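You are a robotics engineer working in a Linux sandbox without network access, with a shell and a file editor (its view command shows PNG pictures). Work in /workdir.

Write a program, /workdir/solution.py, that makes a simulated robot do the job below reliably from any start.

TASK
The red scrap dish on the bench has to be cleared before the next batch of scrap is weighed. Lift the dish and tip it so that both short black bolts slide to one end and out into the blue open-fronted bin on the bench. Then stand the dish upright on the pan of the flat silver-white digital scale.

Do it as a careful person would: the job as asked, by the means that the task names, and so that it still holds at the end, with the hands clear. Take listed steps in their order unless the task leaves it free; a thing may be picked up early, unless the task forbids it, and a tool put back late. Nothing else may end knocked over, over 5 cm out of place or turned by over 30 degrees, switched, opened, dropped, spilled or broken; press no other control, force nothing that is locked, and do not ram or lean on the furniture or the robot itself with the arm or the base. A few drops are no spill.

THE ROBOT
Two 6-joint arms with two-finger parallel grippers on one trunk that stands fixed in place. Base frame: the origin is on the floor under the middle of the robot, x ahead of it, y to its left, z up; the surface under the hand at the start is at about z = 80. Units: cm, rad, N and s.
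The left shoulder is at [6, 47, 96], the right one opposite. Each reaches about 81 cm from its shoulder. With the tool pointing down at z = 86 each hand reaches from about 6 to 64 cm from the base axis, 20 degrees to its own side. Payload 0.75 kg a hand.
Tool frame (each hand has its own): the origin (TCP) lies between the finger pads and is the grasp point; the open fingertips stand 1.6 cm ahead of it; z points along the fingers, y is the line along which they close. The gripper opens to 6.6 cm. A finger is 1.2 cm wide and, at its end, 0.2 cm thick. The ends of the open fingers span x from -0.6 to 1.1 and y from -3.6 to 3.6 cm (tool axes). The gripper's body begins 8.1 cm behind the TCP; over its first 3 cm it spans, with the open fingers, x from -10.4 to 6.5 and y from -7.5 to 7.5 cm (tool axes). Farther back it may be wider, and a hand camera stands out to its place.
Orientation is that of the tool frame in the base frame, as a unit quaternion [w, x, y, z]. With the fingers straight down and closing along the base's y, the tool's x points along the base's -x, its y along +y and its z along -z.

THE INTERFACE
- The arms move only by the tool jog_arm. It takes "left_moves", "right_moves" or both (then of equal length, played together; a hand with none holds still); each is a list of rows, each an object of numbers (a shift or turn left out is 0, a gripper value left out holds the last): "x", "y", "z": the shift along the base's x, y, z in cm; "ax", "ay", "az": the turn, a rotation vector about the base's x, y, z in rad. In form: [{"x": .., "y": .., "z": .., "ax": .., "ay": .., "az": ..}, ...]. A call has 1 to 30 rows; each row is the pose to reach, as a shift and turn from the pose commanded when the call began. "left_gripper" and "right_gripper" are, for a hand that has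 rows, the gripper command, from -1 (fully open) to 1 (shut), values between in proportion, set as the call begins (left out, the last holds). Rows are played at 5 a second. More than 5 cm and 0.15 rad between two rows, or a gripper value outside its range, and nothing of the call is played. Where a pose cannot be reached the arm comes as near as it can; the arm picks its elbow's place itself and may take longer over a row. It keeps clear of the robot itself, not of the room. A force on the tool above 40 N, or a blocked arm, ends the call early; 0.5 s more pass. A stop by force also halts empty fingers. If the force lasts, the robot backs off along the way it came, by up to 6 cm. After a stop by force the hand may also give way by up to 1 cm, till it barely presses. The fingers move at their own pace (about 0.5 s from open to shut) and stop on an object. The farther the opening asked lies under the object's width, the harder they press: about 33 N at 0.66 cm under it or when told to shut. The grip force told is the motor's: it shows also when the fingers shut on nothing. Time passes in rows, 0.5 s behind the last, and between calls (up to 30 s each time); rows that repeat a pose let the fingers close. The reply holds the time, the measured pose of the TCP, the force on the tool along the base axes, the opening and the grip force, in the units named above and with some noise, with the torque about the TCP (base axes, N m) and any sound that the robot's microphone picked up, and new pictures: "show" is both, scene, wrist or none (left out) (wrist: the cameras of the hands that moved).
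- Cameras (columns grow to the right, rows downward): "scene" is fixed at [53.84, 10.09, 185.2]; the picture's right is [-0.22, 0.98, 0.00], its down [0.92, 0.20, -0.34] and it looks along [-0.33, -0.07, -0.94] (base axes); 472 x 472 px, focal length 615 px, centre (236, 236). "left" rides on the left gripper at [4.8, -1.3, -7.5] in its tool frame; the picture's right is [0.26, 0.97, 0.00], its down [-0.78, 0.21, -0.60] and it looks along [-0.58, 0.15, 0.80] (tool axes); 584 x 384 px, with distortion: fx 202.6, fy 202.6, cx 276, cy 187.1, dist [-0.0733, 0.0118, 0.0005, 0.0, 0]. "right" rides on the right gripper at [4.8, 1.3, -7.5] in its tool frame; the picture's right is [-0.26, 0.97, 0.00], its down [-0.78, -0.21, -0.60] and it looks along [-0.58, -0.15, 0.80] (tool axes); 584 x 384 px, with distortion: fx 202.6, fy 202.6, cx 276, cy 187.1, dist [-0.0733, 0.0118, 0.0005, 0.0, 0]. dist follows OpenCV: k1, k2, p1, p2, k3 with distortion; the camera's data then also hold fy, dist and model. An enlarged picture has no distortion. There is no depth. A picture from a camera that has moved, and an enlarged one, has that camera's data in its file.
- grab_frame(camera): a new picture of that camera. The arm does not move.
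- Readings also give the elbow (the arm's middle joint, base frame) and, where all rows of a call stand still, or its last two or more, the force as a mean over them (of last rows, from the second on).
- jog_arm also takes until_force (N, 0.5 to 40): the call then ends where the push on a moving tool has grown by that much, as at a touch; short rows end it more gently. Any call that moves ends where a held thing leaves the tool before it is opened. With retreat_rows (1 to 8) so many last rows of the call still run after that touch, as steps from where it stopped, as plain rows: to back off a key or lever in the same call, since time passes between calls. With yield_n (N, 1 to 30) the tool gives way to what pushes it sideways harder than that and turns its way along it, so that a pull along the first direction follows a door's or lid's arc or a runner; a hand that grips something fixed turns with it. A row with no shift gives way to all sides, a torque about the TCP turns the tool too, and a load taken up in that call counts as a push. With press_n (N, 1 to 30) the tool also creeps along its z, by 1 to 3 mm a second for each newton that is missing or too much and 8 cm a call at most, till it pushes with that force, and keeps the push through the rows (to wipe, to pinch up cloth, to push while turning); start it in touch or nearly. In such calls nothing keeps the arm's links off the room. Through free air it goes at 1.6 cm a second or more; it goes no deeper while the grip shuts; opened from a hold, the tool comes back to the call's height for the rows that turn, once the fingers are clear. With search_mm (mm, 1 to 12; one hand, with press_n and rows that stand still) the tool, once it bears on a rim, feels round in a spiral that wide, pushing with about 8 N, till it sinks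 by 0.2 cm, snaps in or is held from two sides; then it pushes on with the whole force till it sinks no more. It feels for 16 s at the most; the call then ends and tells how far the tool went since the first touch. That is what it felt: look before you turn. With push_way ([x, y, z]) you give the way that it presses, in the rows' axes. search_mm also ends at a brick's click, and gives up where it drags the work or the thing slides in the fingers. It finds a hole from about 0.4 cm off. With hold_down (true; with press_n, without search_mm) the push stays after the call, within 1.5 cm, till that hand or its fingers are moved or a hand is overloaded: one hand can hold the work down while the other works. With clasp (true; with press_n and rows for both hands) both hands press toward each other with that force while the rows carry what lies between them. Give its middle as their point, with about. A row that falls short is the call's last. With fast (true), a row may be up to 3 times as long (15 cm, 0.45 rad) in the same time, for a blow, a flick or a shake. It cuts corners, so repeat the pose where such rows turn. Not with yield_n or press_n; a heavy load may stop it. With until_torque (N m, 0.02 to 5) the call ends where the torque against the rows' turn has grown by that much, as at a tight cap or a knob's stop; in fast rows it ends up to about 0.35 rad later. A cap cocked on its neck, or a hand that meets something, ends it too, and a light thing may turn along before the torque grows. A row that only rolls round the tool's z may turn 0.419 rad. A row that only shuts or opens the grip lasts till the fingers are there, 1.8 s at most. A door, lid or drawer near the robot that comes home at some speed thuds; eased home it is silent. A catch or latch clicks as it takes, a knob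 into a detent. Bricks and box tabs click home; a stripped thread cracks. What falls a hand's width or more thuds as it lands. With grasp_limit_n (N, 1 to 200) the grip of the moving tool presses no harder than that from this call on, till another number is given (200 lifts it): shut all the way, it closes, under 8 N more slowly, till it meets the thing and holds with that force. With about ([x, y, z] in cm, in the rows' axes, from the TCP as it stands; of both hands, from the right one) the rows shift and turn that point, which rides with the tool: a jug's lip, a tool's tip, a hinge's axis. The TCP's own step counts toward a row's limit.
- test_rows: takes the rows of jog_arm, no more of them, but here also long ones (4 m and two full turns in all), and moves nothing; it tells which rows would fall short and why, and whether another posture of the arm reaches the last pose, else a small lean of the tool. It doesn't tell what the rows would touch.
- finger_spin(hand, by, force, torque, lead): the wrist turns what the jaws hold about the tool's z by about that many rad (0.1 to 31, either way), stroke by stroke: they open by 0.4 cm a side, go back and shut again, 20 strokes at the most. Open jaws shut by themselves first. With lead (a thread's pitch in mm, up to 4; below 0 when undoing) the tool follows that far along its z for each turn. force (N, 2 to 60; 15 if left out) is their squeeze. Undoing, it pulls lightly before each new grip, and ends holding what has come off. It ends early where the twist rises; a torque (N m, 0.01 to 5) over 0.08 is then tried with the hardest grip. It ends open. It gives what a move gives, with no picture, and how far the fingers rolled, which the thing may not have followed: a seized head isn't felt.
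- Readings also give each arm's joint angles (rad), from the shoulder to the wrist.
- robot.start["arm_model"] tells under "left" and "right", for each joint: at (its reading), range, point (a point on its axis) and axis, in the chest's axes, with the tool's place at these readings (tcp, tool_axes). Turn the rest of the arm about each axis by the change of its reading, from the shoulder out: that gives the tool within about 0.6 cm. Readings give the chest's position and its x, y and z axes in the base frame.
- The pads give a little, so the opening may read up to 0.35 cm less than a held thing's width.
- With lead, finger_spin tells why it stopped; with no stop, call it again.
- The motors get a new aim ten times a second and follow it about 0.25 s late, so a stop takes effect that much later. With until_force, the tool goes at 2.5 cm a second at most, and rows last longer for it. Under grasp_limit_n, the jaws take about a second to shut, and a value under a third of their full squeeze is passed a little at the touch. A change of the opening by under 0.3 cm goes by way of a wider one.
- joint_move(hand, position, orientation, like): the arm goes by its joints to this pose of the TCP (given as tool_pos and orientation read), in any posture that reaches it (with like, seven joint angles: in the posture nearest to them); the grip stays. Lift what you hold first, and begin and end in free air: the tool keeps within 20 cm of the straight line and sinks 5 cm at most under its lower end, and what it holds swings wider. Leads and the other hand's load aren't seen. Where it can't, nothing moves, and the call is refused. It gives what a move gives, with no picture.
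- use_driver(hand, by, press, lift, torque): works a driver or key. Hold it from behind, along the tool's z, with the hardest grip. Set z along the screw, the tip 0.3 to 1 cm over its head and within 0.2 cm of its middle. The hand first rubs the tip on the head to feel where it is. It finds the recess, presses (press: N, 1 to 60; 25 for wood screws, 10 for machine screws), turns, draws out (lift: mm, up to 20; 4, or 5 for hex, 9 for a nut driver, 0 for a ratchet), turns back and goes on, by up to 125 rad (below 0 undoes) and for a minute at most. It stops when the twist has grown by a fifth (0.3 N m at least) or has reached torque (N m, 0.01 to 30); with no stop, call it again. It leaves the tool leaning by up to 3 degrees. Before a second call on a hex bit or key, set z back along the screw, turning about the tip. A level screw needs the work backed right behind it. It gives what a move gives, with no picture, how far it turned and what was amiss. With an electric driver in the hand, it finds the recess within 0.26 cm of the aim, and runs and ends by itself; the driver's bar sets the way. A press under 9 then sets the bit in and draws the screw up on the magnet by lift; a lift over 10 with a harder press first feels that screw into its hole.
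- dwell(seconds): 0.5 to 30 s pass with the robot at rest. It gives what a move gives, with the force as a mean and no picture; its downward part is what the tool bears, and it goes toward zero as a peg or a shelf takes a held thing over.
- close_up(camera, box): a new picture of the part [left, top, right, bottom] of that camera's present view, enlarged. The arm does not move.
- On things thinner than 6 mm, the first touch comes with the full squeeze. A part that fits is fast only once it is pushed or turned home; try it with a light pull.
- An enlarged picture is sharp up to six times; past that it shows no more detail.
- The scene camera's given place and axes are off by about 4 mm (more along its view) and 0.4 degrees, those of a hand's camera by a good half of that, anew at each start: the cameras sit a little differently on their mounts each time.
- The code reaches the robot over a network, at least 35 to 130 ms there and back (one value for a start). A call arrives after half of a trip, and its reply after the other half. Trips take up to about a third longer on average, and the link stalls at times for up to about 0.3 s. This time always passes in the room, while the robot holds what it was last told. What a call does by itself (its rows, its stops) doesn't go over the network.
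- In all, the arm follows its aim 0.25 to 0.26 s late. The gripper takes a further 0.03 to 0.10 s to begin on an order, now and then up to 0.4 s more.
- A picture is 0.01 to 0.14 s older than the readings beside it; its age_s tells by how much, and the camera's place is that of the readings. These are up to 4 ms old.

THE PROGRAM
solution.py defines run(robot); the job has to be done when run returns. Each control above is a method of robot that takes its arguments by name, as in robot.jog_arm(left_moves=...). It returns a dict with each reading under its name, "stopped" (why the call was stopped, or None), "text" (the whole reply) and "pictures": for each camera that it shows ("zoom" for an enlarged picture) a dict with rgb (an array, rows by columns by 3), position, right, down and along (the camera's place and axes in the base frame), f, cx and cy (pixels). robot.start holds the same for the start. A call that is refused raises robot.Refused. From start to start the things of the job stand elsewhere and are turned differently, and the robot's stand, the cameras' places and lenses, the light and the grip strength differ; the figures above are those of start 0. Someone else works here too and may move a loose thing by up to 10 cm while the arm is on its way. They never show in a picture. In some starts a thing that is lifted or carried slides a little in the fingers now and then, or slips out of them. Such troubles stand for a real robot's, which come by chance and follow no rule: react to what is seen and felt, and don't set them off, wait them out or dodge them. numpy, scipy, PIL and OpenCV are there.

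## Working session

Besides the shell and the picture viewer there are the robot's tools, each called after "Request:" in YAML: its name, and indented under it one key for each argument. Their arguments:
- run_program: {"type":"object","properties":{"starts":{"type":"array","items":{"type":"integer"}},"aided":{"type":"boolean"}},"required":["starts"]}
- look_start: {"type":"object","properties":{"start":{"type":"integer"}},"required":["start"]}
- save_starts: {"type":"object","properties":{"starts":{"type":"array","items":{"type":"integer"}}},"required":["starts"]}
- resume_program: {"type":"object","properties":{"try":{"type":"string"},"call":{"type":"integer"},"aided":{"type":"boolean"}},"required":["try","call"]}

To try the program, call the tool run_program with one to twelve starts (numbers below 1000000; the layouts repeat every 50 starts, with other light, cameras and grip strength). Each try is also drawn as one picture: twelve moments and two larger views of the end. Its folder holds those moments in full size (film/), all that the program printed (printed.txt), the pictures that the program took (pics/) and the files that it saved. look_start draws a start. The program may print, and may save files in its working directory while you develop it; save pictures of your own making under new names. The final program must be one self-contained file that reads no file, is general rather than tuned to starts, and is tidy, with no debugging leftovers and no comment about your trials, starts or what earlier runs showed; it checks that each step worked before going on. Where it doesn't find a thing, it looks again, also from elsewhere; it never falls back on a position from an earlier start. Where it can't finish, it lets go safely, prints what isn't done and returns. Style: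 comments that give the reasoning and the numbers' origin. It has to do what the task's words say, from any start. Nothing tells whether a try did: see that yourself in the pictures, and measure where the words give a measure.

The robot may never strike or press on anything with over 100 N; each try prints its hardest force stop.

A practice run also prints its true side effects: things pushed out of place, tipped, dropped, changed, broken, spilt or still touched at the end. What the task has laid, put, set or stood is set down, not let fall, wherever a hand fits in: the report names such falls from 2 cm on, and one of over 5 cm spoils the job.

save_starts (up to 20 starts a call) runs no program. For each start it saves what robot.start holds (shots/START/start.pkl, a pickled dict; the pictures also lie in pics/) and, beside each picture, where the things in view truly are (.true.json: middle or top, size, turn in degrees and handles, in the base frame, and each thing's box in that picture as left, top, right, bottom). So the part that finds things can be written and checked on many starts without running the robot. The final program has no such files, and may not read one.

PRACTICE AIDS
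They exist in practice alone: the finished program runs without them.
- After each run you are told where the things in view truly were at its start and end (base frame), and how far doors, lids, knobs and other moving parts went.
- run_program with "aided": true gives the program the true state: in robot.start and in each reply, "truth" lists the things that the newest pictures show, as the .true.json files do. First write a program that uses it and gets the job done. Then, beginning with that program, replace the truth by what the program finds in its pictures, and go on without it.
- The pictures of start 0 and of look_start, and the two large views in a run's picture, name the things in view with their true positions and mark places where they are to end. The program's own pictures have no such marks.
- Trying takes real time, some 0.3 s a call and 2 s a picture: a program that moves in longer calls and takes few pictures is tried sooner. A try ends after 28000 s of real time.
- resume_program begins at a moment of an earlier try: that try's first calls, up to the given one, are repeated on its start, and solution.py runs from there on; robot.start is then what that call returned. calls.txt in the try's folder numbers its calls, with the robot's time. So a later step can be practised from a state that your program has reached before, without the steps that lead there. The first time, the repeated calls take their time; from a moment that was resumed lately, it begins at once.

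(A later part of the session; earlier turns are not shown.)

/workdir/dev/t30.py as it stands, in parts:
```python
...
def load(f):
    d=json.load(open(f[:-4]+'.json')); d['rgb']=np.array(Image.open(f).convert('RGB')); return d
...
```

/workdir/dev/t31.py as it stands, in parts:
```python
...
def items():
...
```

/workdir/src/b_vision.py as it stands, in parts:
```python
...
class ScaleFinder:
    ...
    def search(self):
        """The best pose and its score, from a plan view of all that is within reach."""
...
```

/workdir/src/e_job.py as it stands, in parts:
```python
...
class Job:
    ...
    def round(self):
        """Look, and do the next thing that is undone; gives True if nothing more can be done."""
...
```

Request:
run_program:
  starts: [169,155,207,168]
  aided: true

```text
start 169: the program ran to its end; ended at 179 s after 136 calls; force stops 0; side effects: none; picture: runs/033_start169/film.png
truly, at the start (base frame, cm): scrap dish middle [35.0, 0.0, 81.5], turned -90.0 degrees; reject bin middle [42.9, 15.7, 83.7], turned 3.0 degrees; short reject bolt middle [35.0, 1.5, 81.6], turned -90.0 degrees; short reject bolt middle [35.0, -1.5, 81.6], turned -90.0 degrees; digital scale pan top [37.8, -22.0, 81.8], turned -90.0 degrees; digital scale tare button middle [27.4, -27.5, 81.9], slid to -0.0 (shut 0.0, open 0.2); digital scale middle [36.0, -22.0, 80.9], turned -90.0 degrees; flange bolt middle [54.5, 6.5, 82.6], turned -44.0 degrees; flange bolt middle [54.5, 11.0, 82.6], turned -67.0 degrees; flange bolt middle [54.5, 15.5, 82.6], turned -90.0 degrees; alignment pin middle [54.5, -1.5, 82.7], turned -90.0 degrees; flange bolt middle [58.0, 6.5, 82.6], turned 25.0 degrees; left nest clamp middle [60.5, -11.9, 88.2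], turned to 0.0 degrees (shut 0.0, open 100.0); flange bolt middle [58.0, 11.0, 82.6], turned 2.0 degrees; alignment pin middle [54.5, -5.0, 82.7], turned -70.0 degrees; flange bolt middle [58.0, 15.5, 82.6], turned -21.0 degrees
truly, at the end (base frame, cm): scrap dish middle [37.5, -21.8, 83.3], turned -58.0 degrees; reject bin middle [42.9, 15.7, 83.7], turned 3.0 degrees; short reject bolt middle [47.0, 14.4, 81.2], turned 78.0 degrees; short reject bolt middle [42.7, 21.2, 81.7], turned 144.0 degrees; digital scale pan top [37.8, -22.0, 81.8], turned -90.0 degrees; digital scale tare button middle [27.4, -27.5, 81.9], slid to -0.0 (shut 0.0, open 0.2); digital scale middle [36.0, -22.0, 80.9], turned -90.0 degrees
truly, parts that move: digital scale tare button slides from 0 (shut) to 2 (open) mm: -0 at the start, -0 to -0 on the way, -0 at the end; left nest clamp turns from 0 (shut) to 100 (open) degrees: 0 at the start, 0 to 0 on the way, 0 at the end; test bolt turns from 0 (shut) to 790 (open) degrees: 0 at the start, 0 to 0 on the way, 0 at the end; right bench drawer slides from 0 (shut) to 330 (open) mm: 0 at the start, 0 to 0 on the way, 0 at the end
Done: both bolts are in the bin and the dish stands on the scale.

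start 155: the program ran to its end; ended at 135 s after 100 calls; force stops 0; side effects: none; picture: runs/033_start155/film.png
truly, at the start (base frame, cm): scrap dish middle [35.0, -5.0, 81.5], turned -90.0 degrees; reject bin middle [38.0, 24.8, 83.7], turned -98.0 degrees; short reject bolt middle [35.0, -3.5, 81.6], turned -90.0 degrees; short reject bolt middle [35.0, -6.5, 81.6], turned -90.0 degrees; digital scale pan top [37.8, -27.0, 81.8], turned -90.0 degrees; digital scale middle [36.0, -27.0, 80.9], turned -90.0 degrees; digital scale tare button middle [27.4, -32.5, 81.9], slid to -0.0 (shut 0.0, open 0.2); flange bolt middle [54.5, 10.5, 82.6], turned -90.0 degrees; alignment pin middle [54.5, -10.0, 82.7], turned -70.0 degrees; flange bolt middle [54.5, 6.0, 82.6], turned -67.0 degrees; alignment pin middle [54.5, -6.5, 82.7], turned -90.0 degrees; direction switch middle [61.4, 34.0, 107.5], slid to 0.0 (shut 0.0, open 1.2); left nest clamp middle [60.5, -16.9, 88.2], turned to 0.0 degrees (shut 0.0, open 100.0); flange bolt middle [54.5, 1.5, 82.6], turned -44.0 degrees; battery pack middle [62.0, 37.0, 111.9], turned -90.0 degrees; flange bolt middle [58.0, 10.5, 82.6], turned -21.0 degrees
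truly, at the end (base frame, cm): scrap dish middle [37.9, -27.0, 83.3], turned -86.0 degrees; reject bin middle [38.0, 24.9, 83.7], turned -98.0 degrees; short reject bolt middle [44.7, 27.2, 81.2], turned -11.0 degrees; short reject bolt middle [43.0, 24.1, 81.7], turned -116.0 degrees; digital scale pan top [37.8, -27.0, 81.8], turned -90.0 degrees; digital scale tare button middle [27.4, -32.5, 81.9], slid to -0.0 (shut 0.0, open 0.2); digital scale middle [36.0, -27.0, 80.9], turned -90.0 degrees
truly, parts that move: digital scale tare button slides from 0 (shut) to 2 (open) mm: -0 at the start, -0 to -0 on the way, -0 at the end; direction switch slides from 0 (shut) to 12 (open) mm: 0 at the start, 0 to 0 on the way, 0 at the end; left nest clamp turns from 0 (shut) to 100 (open) degrees: 0 at the start, 0 to 0 on the way, 0 at the end; test bolt turns from 0 (shut) to 790 (open) degrees: 0 at the start, 0 to 0 on the way, 0 at the end; right bench drawer slides from 0 (shut) to 330 (open) mm: 0 at the start, 0 to 0 on the way, 0 at the end
Done: both bolts are in the bin and the dish stands on the scale.

start 207: the program ran to its end; ended at 138 s after 106 calls; force stops 0; side effects: none; picture: runs/033_start207/film.png
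truly, at the start (base frame, cm): scrap dish middle [35.0, 5.0, 81.5], turned -90.0 degrees; reject bin middle [37.5, 33.5, 83.7], turned -151.0 degrees; short reject bolt middle [35.0, 6.5, 81.6], turned -90.0 degrees; short reject bolt middle [35.0, 3.5, 81.6], turned -90.0 degrees; digital scale pan top [37.8, -17.0, 81.8], turned -90.0 degrees; digital scale middle [36.0, -17.0, 80.9], turned -90.0 degrees; digital scale tare button middle [27.4, -22.5, 81.9], slid to -0.0 (shut 0.0, open 0.2); flange bolt middle [54.5, 20.5, 82.6], turned -90.0 degrees; flange bolt middle [54.5, 16.0, 82.6], turned -67.0 degrees; left nest clamp middle [60.5, -6.9, 88.2], turned to 0.0 degrees (shut 0.0, open 100.0); flange bolt middle [54.5, 11.5, 82.6], turned -44.0 degrees; direction switch middle [61.4, 44.0, 107.5], slid to 0.0 (shut 0.0, open 1.2); alignment pin middle [54.5, 0.0, 82.7], turned -70.0 degrees; alignment pin middle [54.5, 3.5, 82.7], turned -90.0 degrees; flange bolt middle [58.0, 20.5, 82.6], turned -21.0 degrees; flange bolt middle [58.0, 16.0, 82.6], turned 2.0 degrees
truly, at the end (base frame, cm): scrap dish middle [38.0, -16.4, 83.3], turned -92.0 degrees; reject bin middle [37.5, 33.5, 83.7], turned -151.0 degrees; short reject bolt middle [39.6, 27.1, 81.3], turned -178.0 degrees; short reject bolt middle [37.5, 35.1, 81.4], turned -120.0 degrees; digital scale pan top [37.8, -17.0, 81.8], turned -90.0 degrees; digital scale tare button middle [27.4, -22.5, 81.9], slid to -0.0 (shut 0.0, open 0.2); digital scale middle [36.0, -17.0, 80.9], turned -90.0 degrees
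truly, parts that move: digital scale tare button slides from 0 (shut) to 2 (open) mm: -0 at the start, -0 to -0 on the way, -0 at the end; left nest clamp turns from 0 (shut) to 100 (open) degrees: 0 at the start, 0 to 0 on the way, 0 at the end; direction switch slides from 0 (shut) to 12 (open) mm: 0 at the start, 0 to 0 on the way, 0 at the end; test bolt turns from 0 (shut) to 790 (open) degrees: 0 at the start, 0 to 0 on the way, 0 at the end; scanner trigger slides from 0 (shut) to 4 (open) mm: -0 at the start, -0 to -0 on the way, -0 at the end; right bench drawer slides from 0 (shut) to 330 (open) mm: 0 at the start, 0 to 0 on the way, 0 at the end
Setback: the dish has been moved.
Done: both bolts are in the bin and the dish stands on the scale.

start 168: the program ran to its end; ended at 156 s after 131 calls; force stops 0; side effects: none; picture: runs/033_start168/film.png
truly, at the start (base frame, cm): scrap dish middle [40.0, 5.0, 81.5], turned -90.0 degrees; reject bin middle [46.1, 24.1, 83.7], turned 166.0 degrees; short reject bolt middle [40.0, 6.5, 81.6], turned -90.0 degrees; short reject bolt middle [40.0, 3.5, 81.6], turned -90.0 degrees; digital scale pan top [42.8, -17.0, 81.8], turned -90.0 degrees; digital scale tare button middle [32.4, -22.5, 81.9], slid to -0.0 (shut 0.0, open 0.2); digital scale middle [41.0, -17.0, 80.9], turned -90.0 degrees; alignment pin middle [59.5, 0.0, 82.7], turned -70.0 degrees; left nest clamp middle [65.5, -7.0, 88.2], turned to 0.0 degrees (shut 0.0, open 100.0); alignment pin middle [59.5, 3.5, 82.7], turned -90.0 degrees; flange bolt middle [59.5, 11.5, 82.6], turned -44.0 degrees; flange bolt middle [59.5, 16.0, 82.6], turned -67.0 degrees
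truly, at the end (base frame, cm): scrap dish middle [42.9, -16.5, 83.3], turned -87.0 degrees; reject bin middle [46.1, 24.1, 83.7], turned 166.0 degrees; short reject bolt middle [50.0, 27.7, 81.4], turned 140.0 degrees; short reject bolt middle [42.1, 19.0, 81.2], turned -43.0 degrees; digital scale pan top [42.8, -17.0, 81.8], turned -90.0 degrees; digital scale tare button middle [32.4, -22.5, 81.9], slid to -0.0 (shut 0.0, open 0.2); digital scale middle [41.0, -17.0, 80.9], turned -90.0 degrees
truly, parts that move: digital scale tare button slides from 0 (shut) to 2 (open) mm: -0 at the start, -0 to -0 on the way, -0 at the end; left nest clamp turns from 0 (shut) to 100 (open) degrees: 0 at the start, 0 to 0 on the way, 0 at the end; scanner trigger slides from 0 (shut) to 4 (open) mm: -0 at the start, -0 to -0 on the way, -0 at the end; test bolt turns from 0 (shut) to 790 (open) degrees: 0 at the start, 0 to 0 on the way, 0 at the end
Done: both bolts are in the bin and the dish stands on the scale.
```

```bash
cd /workdir && python3 - <<'E'
import glob,json
S={}
for f in glob.glob('shots/*/pics/000_scene.json')+glob.glob('runs/0*/pics/000_scene.json'):
    n=int(f.split('/')[1].split('start')[-1]); S[n]=[round(v) for v in json.load(open(f))['position']]
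print(sorted(((p,n) for n,p in S.items() if p[0]<32 or p[0]>68 or abs(p[1])>37)))
E
```

```text
[([-8, -1, 187], 225), ([-5, 3, 187], 273), ([9, 30, 194], 274), ([13, -35, 190], 257), ([17, -38, 190], 275), ([27, -23, 221], 169), ([27, 13, 194], 158), ([28, 9, 192], 102), ([28, 13, 192], 28), ([30, 17, 188], 103), ([41, 42, 222], 1), ([70, -33, 217], 122), ([70, -6, 222], 113), ([73, -4, 219], 115)]
```

View /workdir/runs/033_start169/film.png

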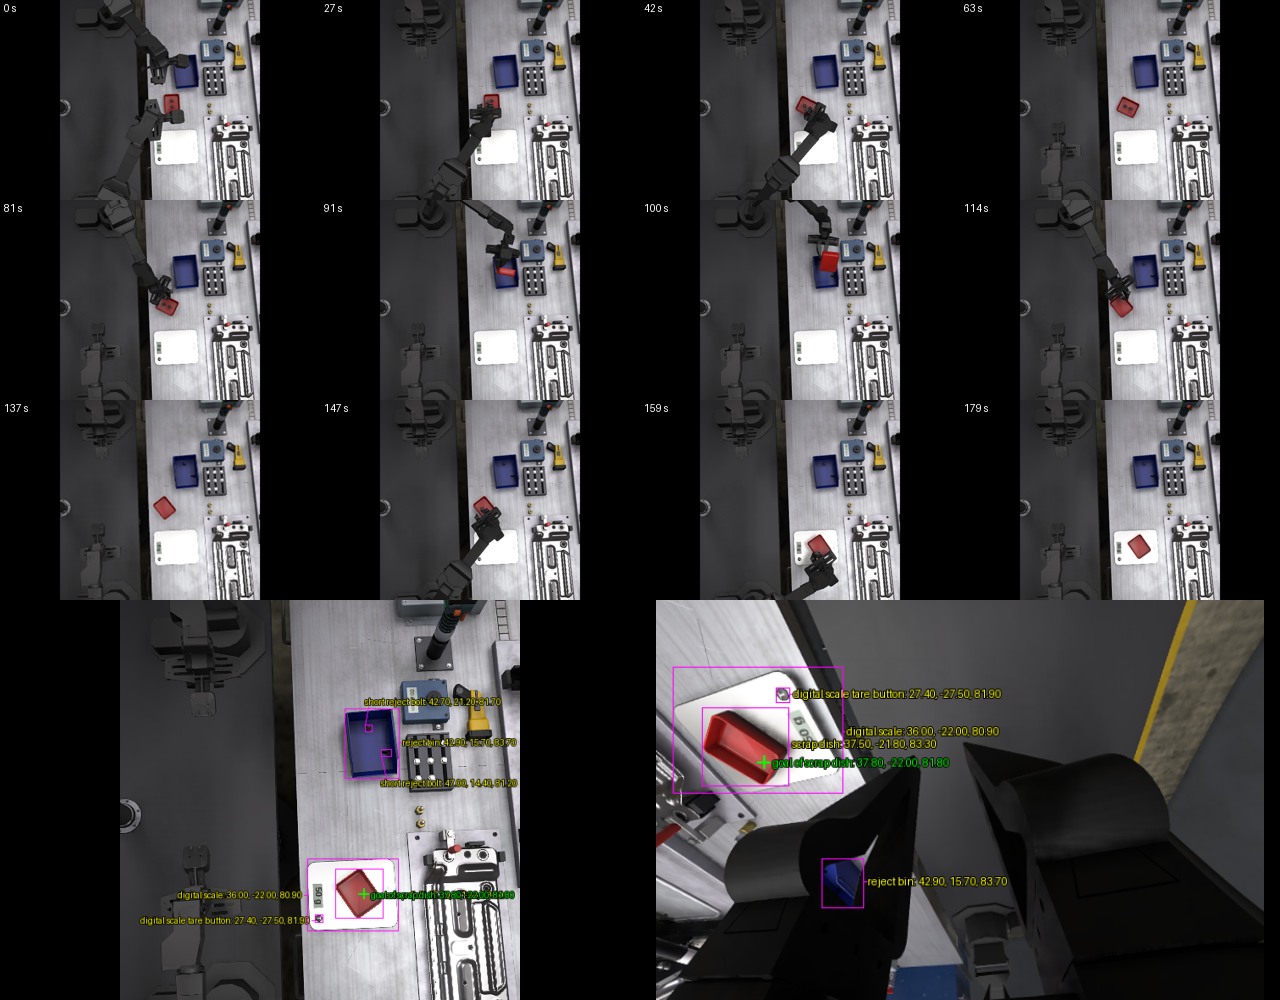

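Request:
run_program:
  starts: [225,273,274,257,275]
  aided: true

```text
start 225: the program ran to its end; ended at 124 s after 98 calls; force stops 0; side effects: none; picture: runs/034_start225/film.png
truly, at the start (base frame, cm): scrap dish middle [35.0, 5.0, 81.5], turned -90.0 degrees; reject bin middle [30.6, 31.5, 83.7], turned -140.0 degrees; short reject bolt middle [35.0, 6.5, 81.6], turned -90.0 degrees; short reject bolt middle [35.0, 3.5, 81.6], turned -90.0 degrees; digital scale pan top [37.8, -17.0, 81.8], turned -90.0 degrees; digital scale middle [36.0, -17.0, 80.9], turned -90.0 degrees; digital scale tare button middle [27.4, -22.5, 81.9], slid to -0.0 (shut 0.0, open 0.2); flange bolt middle [54.5, 20.5, 82.6], turned -90.0 degrees; direction switch middle [61.4, 44.0, 107.5], slid to 0.0 (shut 0.0, open 1.2); flange bolt middle [54.5, 16.0, 82.6], turned -67.0 degrees; left nest clamp middle [60.5, -6.9, 88.2], turned to 0.0 degrees (shut 0.0, open 100.0); alignment pin middle [54.5, 0.0, 82.7], turned -70.0 degrees; flange bolt middle [54.5, 11.5, 82.6], turned -44.0 degrees; alignment pin middle [54.5, 3.5, 82.7], turned -90.0 degrees; battery pack middle [62.0, 47.0, 111.9], turned -90.0 degrees; flange bolt middle [58.0, 20.5, 82.6], turned -21.0 degrees
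truly, at the end (base frame, cm): scrap dish middle [37.9, -16.5, 83.3], turned -93.0 degrees; reject bin middle [30.6, 31.5, 83.7], turned -140.0 degrees; short reject bolt middle [36.2, 31.5, 81.7], turned -115.0 degrees; short reject bolt middle [30.6, 31.8, 81.4], turned -50.0 degrees; digital scale pan top [37.8, -17.0, 81.8], turned -90.0 degrees; digital scale tare button middle [27.4, -22.5, 81.9], slid to -0.0 (shut 0.0, open 0.2); digital scale middle [36.0, -17.0, 80.9], turned -90.0 degrees
truly, parts that move: digital scale tare button slides from 0 (shut) to 2 (open) mm: -0 at the start, -0 to -0 on the way, -0 at the end; direction switch slides from 0 (shut) to 12 (open) mm: 0 at the start, 0 to 0 on the way, 0 at the end; left nest clamp turns from 0 (shut) to 100 (open) degrees: 0 at the start, 0 to 0 on the way, 0 at the end; test bolt turns from 0 (shut) to 790 (open) degrees: 0 at the start, 0 to 0 on the way, 0 at the end; right bench drawer slides from 0 (shut) to 330 (open) mm: 0 at the start, 0 to 0 on the way, 0 at the end
Done: both bolts are in the bin and the dish stands on the scale.

start 273: the program ran to its end; ended at 157 s after 113 calls; force stops 0; side effects: none; picture: runs/034_start273/film.png
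truly, at the start (base frame, cm): scrap dish middle [35.0, -5.0, 81.5], turned -90.0 degrees; reject bin middle [29.3, 19.5, 83.7], turned -91.0 degrees; short reject bolt middle [35.0, -3.5, 81.6], turned -90.0 degrees; short reject bolt middle [35.0, -6.5, 81.6], turned -90.0 degrees; digital scale pan top [37.8, -27.0, 81.8], turned -90.0 degrees; digital scale middle [36.0, -27.0, 80.9], turned -90.0 degrees; digital scale tare button middle [27.4, -32.5, 81.9], slid to -0.0 (shut 0.0, open 0.2); left nest clamp middle [60.5, -16.9, 88.2], turned to 0.0 degrees (shut 0.0, open 100.0); flange bolt middle [54.5, 6.0, 82.6], turned -67.0 degrees; flange bolt middle [54.5, 10.5, 82.6], turned -90.0 degrees; flange bolt middle [54.5, 1.5, 82.6], turned -44.0 degrees; alignment pin middle [54.5, -10.0, 82.7], turned -70.0 degrees; alignment pin middle [54.5, -6.5, 82.7], turned -90.0 degrees; flange bolt middle [58.0, 6.0, 82.6], turned 2.0 degrees; flange bolt middle [58.0, 10.5, 82.6], turned -21.0 degrees; flange bolt middle [58.0, 1.5, 82.6], turned 25.0 degrees
truly, at the end (base frame, cm): scrap dish middle [37.0, -26.6, 83.3], turned -93.0 degrees; reject bin middle [29.3, 19.5, 83.7], turned -91.0 degrees; short reject bolt middle [32.5, 20.0, 81.2], turned 29.0 degrees; short reject bolt middle [30.7, 22.2, 81.2], turned 175.0 degrees; digital scale pan top [37.8, -27.0, 81.8], turned -90.0 degrees; digital scale tare button middle [27.4, -32.5, 81.9], slid to -0.0 (shut 0.0, open 0.2); digital scale middle [36.0, -27.0, 80.9], turned -90.0 degrees
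truly, parts that move: digital scale tare button slides from 0 (shut) to 2 (open) mm: -0 at the start, -0 to -0 on the way, -0 at the end; left nest clamp turns from 0 (shut) to 100 (open) degrees: 0 at the start, 0 to 0 on the way, 0 at the end; test bolt turns from 0 (shut) to 790 (open) degrees: 0 at the start, 0 to 0 on the way, 0 at the end; direction switch slides from 0 (shut) to 12 (open) mm: 0 at the start, 0 to 0 on the way, 0 at the end; right bench drawer slides from 0 (shut) to 330 (open) mm: 0 at the start, 0 to 0 on the way, 0 at the end
Setback: the dish is not where it was.
Done: both bolts are in the bin and the dish stands on the scale.

start 274: the program ran to its end; ended at 201 s after 137 calls; force stops 0; side effects: none; picture: runs/034_start274/film.png
truly, at the start (base frame, cm): scrap dish middle [35.0, -5.0, 81.5], turned -90.0 degrees; reject bin middle [36.1, 12.7, 83.7], turned -178.0 degrees; short reject bolt middle [35.0, -3.5, 81.6], turned -90.0 degrees; short reject bolt middle [35.0, -6.5, 81.6], turned -90.0 degrees; digital scale pan top [37.8, -27.0, 81.8], turned -90.0 degrees; battery pack middle [62.0, 37.0, 111.9], turned -90.0 degrees; cordless nutrunner middle [62.0, 37.0, 95.3], turned -90.0 degrees; pallet switch middle [57.5, 55.5, 88.2], turned to 0.0 degrees (shut 0.0, open 90.0); digital scale middle [36.0, -27.0, 80.9], turned -90.0 degrees; digital scale tare button middle [27.4, -32.5, 81.9], slid to -0.0 (shut 0.0, open 0.2); emergency stop button middle [67.0, 54.0, 89.8], slid to 0.0 (shut 0.0, open 0.8); left nest clamp middle [60.5, -16.9, 88.2], turned to 0.0 degrees (shut 0.0, open 100.0); reset button middle [66.5, 64.5, 87.6], slid to -0.0 (shut 0.0, open 0.4); alignment pin middle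 [54.5, -10.0, 82.7], turned -70.0 degrees; alignment pin middle [54.5, -6.5, 82.7], turned -90.0 degrees; flange bolt middle [54.5, 1.5, 82.6], turned -44.0 degrees
truly, at the end (base frame, cm): scrap dish middle [37.6, -26.7, 83.3], turned -53.0 degrees; reject bin middle [36.1, 12.7, 83.7], turned -178.0 degrees; short reject bolt middle [33.3, 6.8, 81.2], turned -59.0 degrees; short reject bolt middle [35.9, 7.0, 81.3], turned -47.0 degrees; digital scale pan top [37.8, -27.0, 81.8], turned -90.0 degrees; digital scale tare button middle [27.4, -32.5, 81.9], slid to -0.0 (shut 0.0, open 0.2); digital scale middle [36.0, -27.0, 80.9], turned -90.0 degrees
truly, parts that move: pallet switch turns from 0 (shut) to 90 (open) degrees: 0 at the start, 0 to 0 on the way, 0 at the end; digital scale tare button slides from 0 (shut) to 2 (open) mm: -0 at the start, -0 to -0 on the way, -0 at the end; emergency stop button slides from 0 (shut) to 8 (open) mm: 0 at the start, 0 to 0 on the way, 0 at the end; left nest clamp turns from 0 (shut) to 100 (open) degrees: 0 at the start, 0 to 0 on the way, 0 at the end; reset button slides from 0 (shut) to 4 (open) mm: -0 at the start, -0 to -0 on the way, -0 at the end; direction switch slides from 0 (shut) to 12 (open) mm: 0 at the start, 0 to 0 on the way, 0 at the end; right bench drawer slides from 0 (shut) to 330 (open) mm: 0 at the start, 0 to 0 on the way, 0 at the end
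Setback: the dish has been moved.
Done: both bolts are in the bin and the dish stands on the scale.

start 257: the program ran to its end; ended at 136 s after 103 calls; force stops 0; side effects: none; picture: runs/034_start257/film.png
truly, at the start (base frame, cm): scrap dish middle [35.0, 5.0, 81.5], turned -90.0 degrees; reject bin middle [37.5, 33.5, 83.7], turned -151.0 degrees; short reject bolt middle [35.0, 6.5, 81.6], turned -90.0 degrees; short reject bolt middle [35.0, 3.5, 81.6], turned -90.0 degrees; digital scale pan top [37.8, -17.0, 81.8], turned -90.0 degrees; flange bolt middle [54.5, 20.5, 82.6], turned -90.0 degrees; flange bolt middle [54.5, 16.0, 82.6], turned -67.0 degrees; direction switch middle [61.4, 44.0, 107.5], slid to 0.0 (shut 0.0, open 1.2); flange bolt middle [54.5, 11.5, 82.6], turned -44.0 degrees; right nest clamp middle [60.5, -55.1, 88.2], turned to 0.0 degrees (shut 0.0, open 100.0); digital scale tare button middle [27.4, -22.5, 81.9], slid to -0.0 (shut 0.0, open 0.2); flange bolt middle [58.0, 20.5, 82.6], turned -21.0 degrees; battery pack middle [62.0, 47.0, 111.9], turned -90.0 degrees; flange bolt middle [58.0, 16.0, 82.6], turned 2.0 degrees; flange bolt middle [58.0, 11.5, 82.6], turned 25.0 degrees; test bolt middle [60.0, 32.5, 85.6], turned to 0.0 degrees (shut 0.0, open 790.0)
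truly, at the end (base frame, cm): scrap dish middle [38.1, -16.2, 83.3], turned -91.0 degrees; reject bin middle [37.4, 33.5, 83.7], turned -151.0 degrees; short reject bolt middle [36.0, 31.4, 81.4], turned 121.0 degrees; digital scale pan top [37.8, -17.0, 81.8], turned -90.0 degrees; digital scale tare button middle [27.4, -22.5, 81.9], slid to -0.0 (shut 0.0, open 0.2); digital scale middle [36.0, -17.0, 80.9], turned -90.0 degrees
truly, parts that move: direction switch slides from 0 (shut) to 12 (open) mm: 0 at the start, 0 to 0 on the way, 0 at the end; right nest clamp turns from 0 (shut) to 100 (open) degrees: 0 at the start, 0 to 0 on the way, 0 at the end; digital scale tare button slides from 0 (shut) to 2 (open) mm: -0 at the start, -0 to -0 on the way, -0 at the end; test bolt turns from 0 (shut) to 790 (open) degrees: 0 at the start, 0 to 0 on the way, 0 at the end; nutrunner trigger slides from 0 (shut) to 6 (open) mm: -0 at the start, -0 to -0 on the way, -0 at the end; pallet switch turns from 0 (shut) to 90 (open) degrees: 0 at the start, 0 to 0 on the way, 0 at the end; left nest clamp turns from 0 (shut) to 100 (open) degrees: 0 at the start, 0 to 0 on the way, 0 at the end; right bench drawer slides from 0 (shut) to 330 (open) mm: 0 at the start, 0 to 0 on the way, 0 at the end
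Setback: the dish has been moved.
Done: both bolts are in the bin and the dish stands on the scale.

start 275: the program ran to its end; ended at 147 s after 107 calls; force stops 0; side effects: none; picture: runs/034_start275/film.png
truly, at the start (base frame, cm): scrap dish middle [35.0, 5.0, 81.5], turned -90.0 degrees; reject bin middle [30.6, 31.5, 83.7], turned -140.0 degrees; short reject bolt middle [35.0, 6.5, 81.6], turned -90.0 degrees; short reject bolt middle [35.0, 3.5, 81.6], turned -90.0 degrees; digital scale pan top [37.8, -17.0, 81.8], turned -90.0 degrees; flange bolt middle [54.5, 20.5, 82.6], turned -90.0 degrees; flange bolt middle [54.5, 16.0, 82.6], turned -67.0 degrees; flange bolt middle [54.5, 11.5, 82.6], turned -44.0 degrees; direction switch middle [61.4, 44.0, 107.5], slid to 0.0 (shut 0.0, open 1.2); flange bolt middle [58.0, 20.5, 82.6], turned -21.0 degrees; flange bolt middle [58.0, 16.0, 82.6], turned 2.0 degrees; flange bolt middle [58.0, 11.5, 82.6], turned 25.0 degrees; bolt tray middle [58.0, 16.0, 81.8], turned -90.0 degrees; right nest clamp middle [60.5, -55.1, 88.2], turned to 0.0 degrees (shut 0.0, open 100.0); digital scale tare button middle [27.4, -22.5, 81.9], slid to -0.0 (shut 0.0, open 0.2); battery pack middle [62.0, 47.0, 111.9], turned -90.0 degrees
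truly, at the end (base frame, cm): scrap dish middle [38.0, -16.4, 83.3], turned -94.0 degrees; reject bin middle [30.5, 31.4, 83.7], turned -141.0 degrees; short reject bolt middle [32.9, 33.2, 81.4], turned 167.0 degrees; short reject bolt middle [30.9, 31.1, 81.7], turned -74.0 degrees; digital scale pan top [37.8, -17.0, 81.8], turned -90.0 degrees; digital scale tare button middle [27.4, -22.5, 81.9], slid to -0.0 (shut 0.0, open 0.2); digital scale middle [36.0, -17.0, 80.9], turned -90.0 degrees
truly, parts that move: direction switch slides from 0 (shut) to 12 (open) mm: 0 at the start, 0 to 0 on the way, 0 at the end; right nest clamp turns from 0 (shut) to 100 (open) degrees: 0 at the start, 0 to 0 on the way, 0 at the end; digital scale tare button slides from 0 (shut) to 2 (open) mm: -0 at the start, -0 to -0 on the way, -0 at the end; test bolt turns from 0 (shut) to 790 (open) degrees: 0 at the start, 0 to 0 on the way, 0 at the end; nutrunner trigger slides from 0 (shut) to 6 (open) mm: -0 at the start, -0 to -0 on the way, -0 at the end; left nest clamp turns from 0 (shut) to 100 (open) degrees: 0 at the start, 0 to 0 on the way, 0 at the end; right bench drawer slides from 0 (shut) to 330 (open) mm: 0 at the start, 0 to 0 on the way, 0 at the end
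Setback: the dish has been moved.
Done: both bolts are in the bin and the dish stands on the scale.
```

```bash
cd /workdir && grep -n "bolts_in_bin" runs/034_start257/log.txt; cat > dev/nudge.py <<'E'
import re,glob,numpy as np,collections
C=collections.Counter(); n=0
for d in sorted(glob.glob('runs/0[23]*_start*')):
    try: L=open(d+'/log.txt').read().split('\n')
    except Exception: continue
    last=None; since=[]; n+=1
    for l in L:
        if l.startswith('>'): since.append(l[2:8])
        m=re.match(r'LIP tilt (\d+) \d+ true (\[.*?\])',l)
        if m: since.append('L'+m.group(1)+m.group(2).replace(' ',''))
        m=re.search(r'bin(\[[^\]]*\])y(-?\d+)t',l)
        if m and 'grab_frame scene' in l:
            p=np.r_[eval(m.group(1)),int(m.group(2))/10]
            if last is not None and np.abs(p-last).max()>0.05: print(d[5:],(p-last).round(1),since)
            last=p; since=[]
print(n)
E
python3 dev/nudge.py | cut -c1-130
```

```text
121:  = bolts_in_bin [[42.3, 31.1, 81.2], [36.1, 32.6, 81.2]] 0.2s
020_start151 [0.1 0.  0.  0. ] ['L125[-0.7,1.6,9.9]', 'stand ', 'round', 'put_ba', 'lower ']
020_start166 [ 0.  -0.1  0.   0. ] ['L125[0.9,-0.6,8.8]', 'stand ', 'round', 'put_ba', 'lower ']
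021_start155 [ 0.1  0.   0.  -0.1] ['L125[0.9,1.5,9.4]', 'stand ']
026_start122 [ 0.1 -0.1  0.   0. ] ['L125[-0.1,0.2,9.9]', 'stand ']
026_start202 [ 0.1 -0.2  0.   0. ] ['L125[0.2,-0.6,11.8]', 'stand ']
026_start30 [-0.1  0.   0.   0. ] ['L125[2.2,2.2,8.6]', 'stand ']
026_start74 [ -2.  -13.7   0.2   0.6] ['L125[-1.5,0.1,8.3]', 'stand ', 'round', 'stand ', 'round', 'stand ', 'round', 'stand ', 'r
026_start74 [ 0.2  5.3 -0.2 -0.5] ['round', 'put_ba', 'lower ', 'round']
030_start74 [-6.   1.7 -2.8 -0.1] ['put_ba', 'lower ']
031_start153 [-0.1 -0.1  0.   0.1] ['L125[-1.9,1.7,8.6]', 'stand ']
031_start172 [-0.1  0.1  0.  -0.1] ['L125[0.4,0.1,9.6]', 'stand ']
033_start155 [0.  0.1 0.  0. ] ['L125[1.0,1.7,9.4]', 'stand ']
034_start257 [-0.1  0.   0.   0. ] ['L125[-2.8,-0.9,8.6]', 'stand ']
034_start275 [-0.1 -0.1  0.  -0.1] ['L125[-1.7,1.3,9.5]', 'stand ']
26
```

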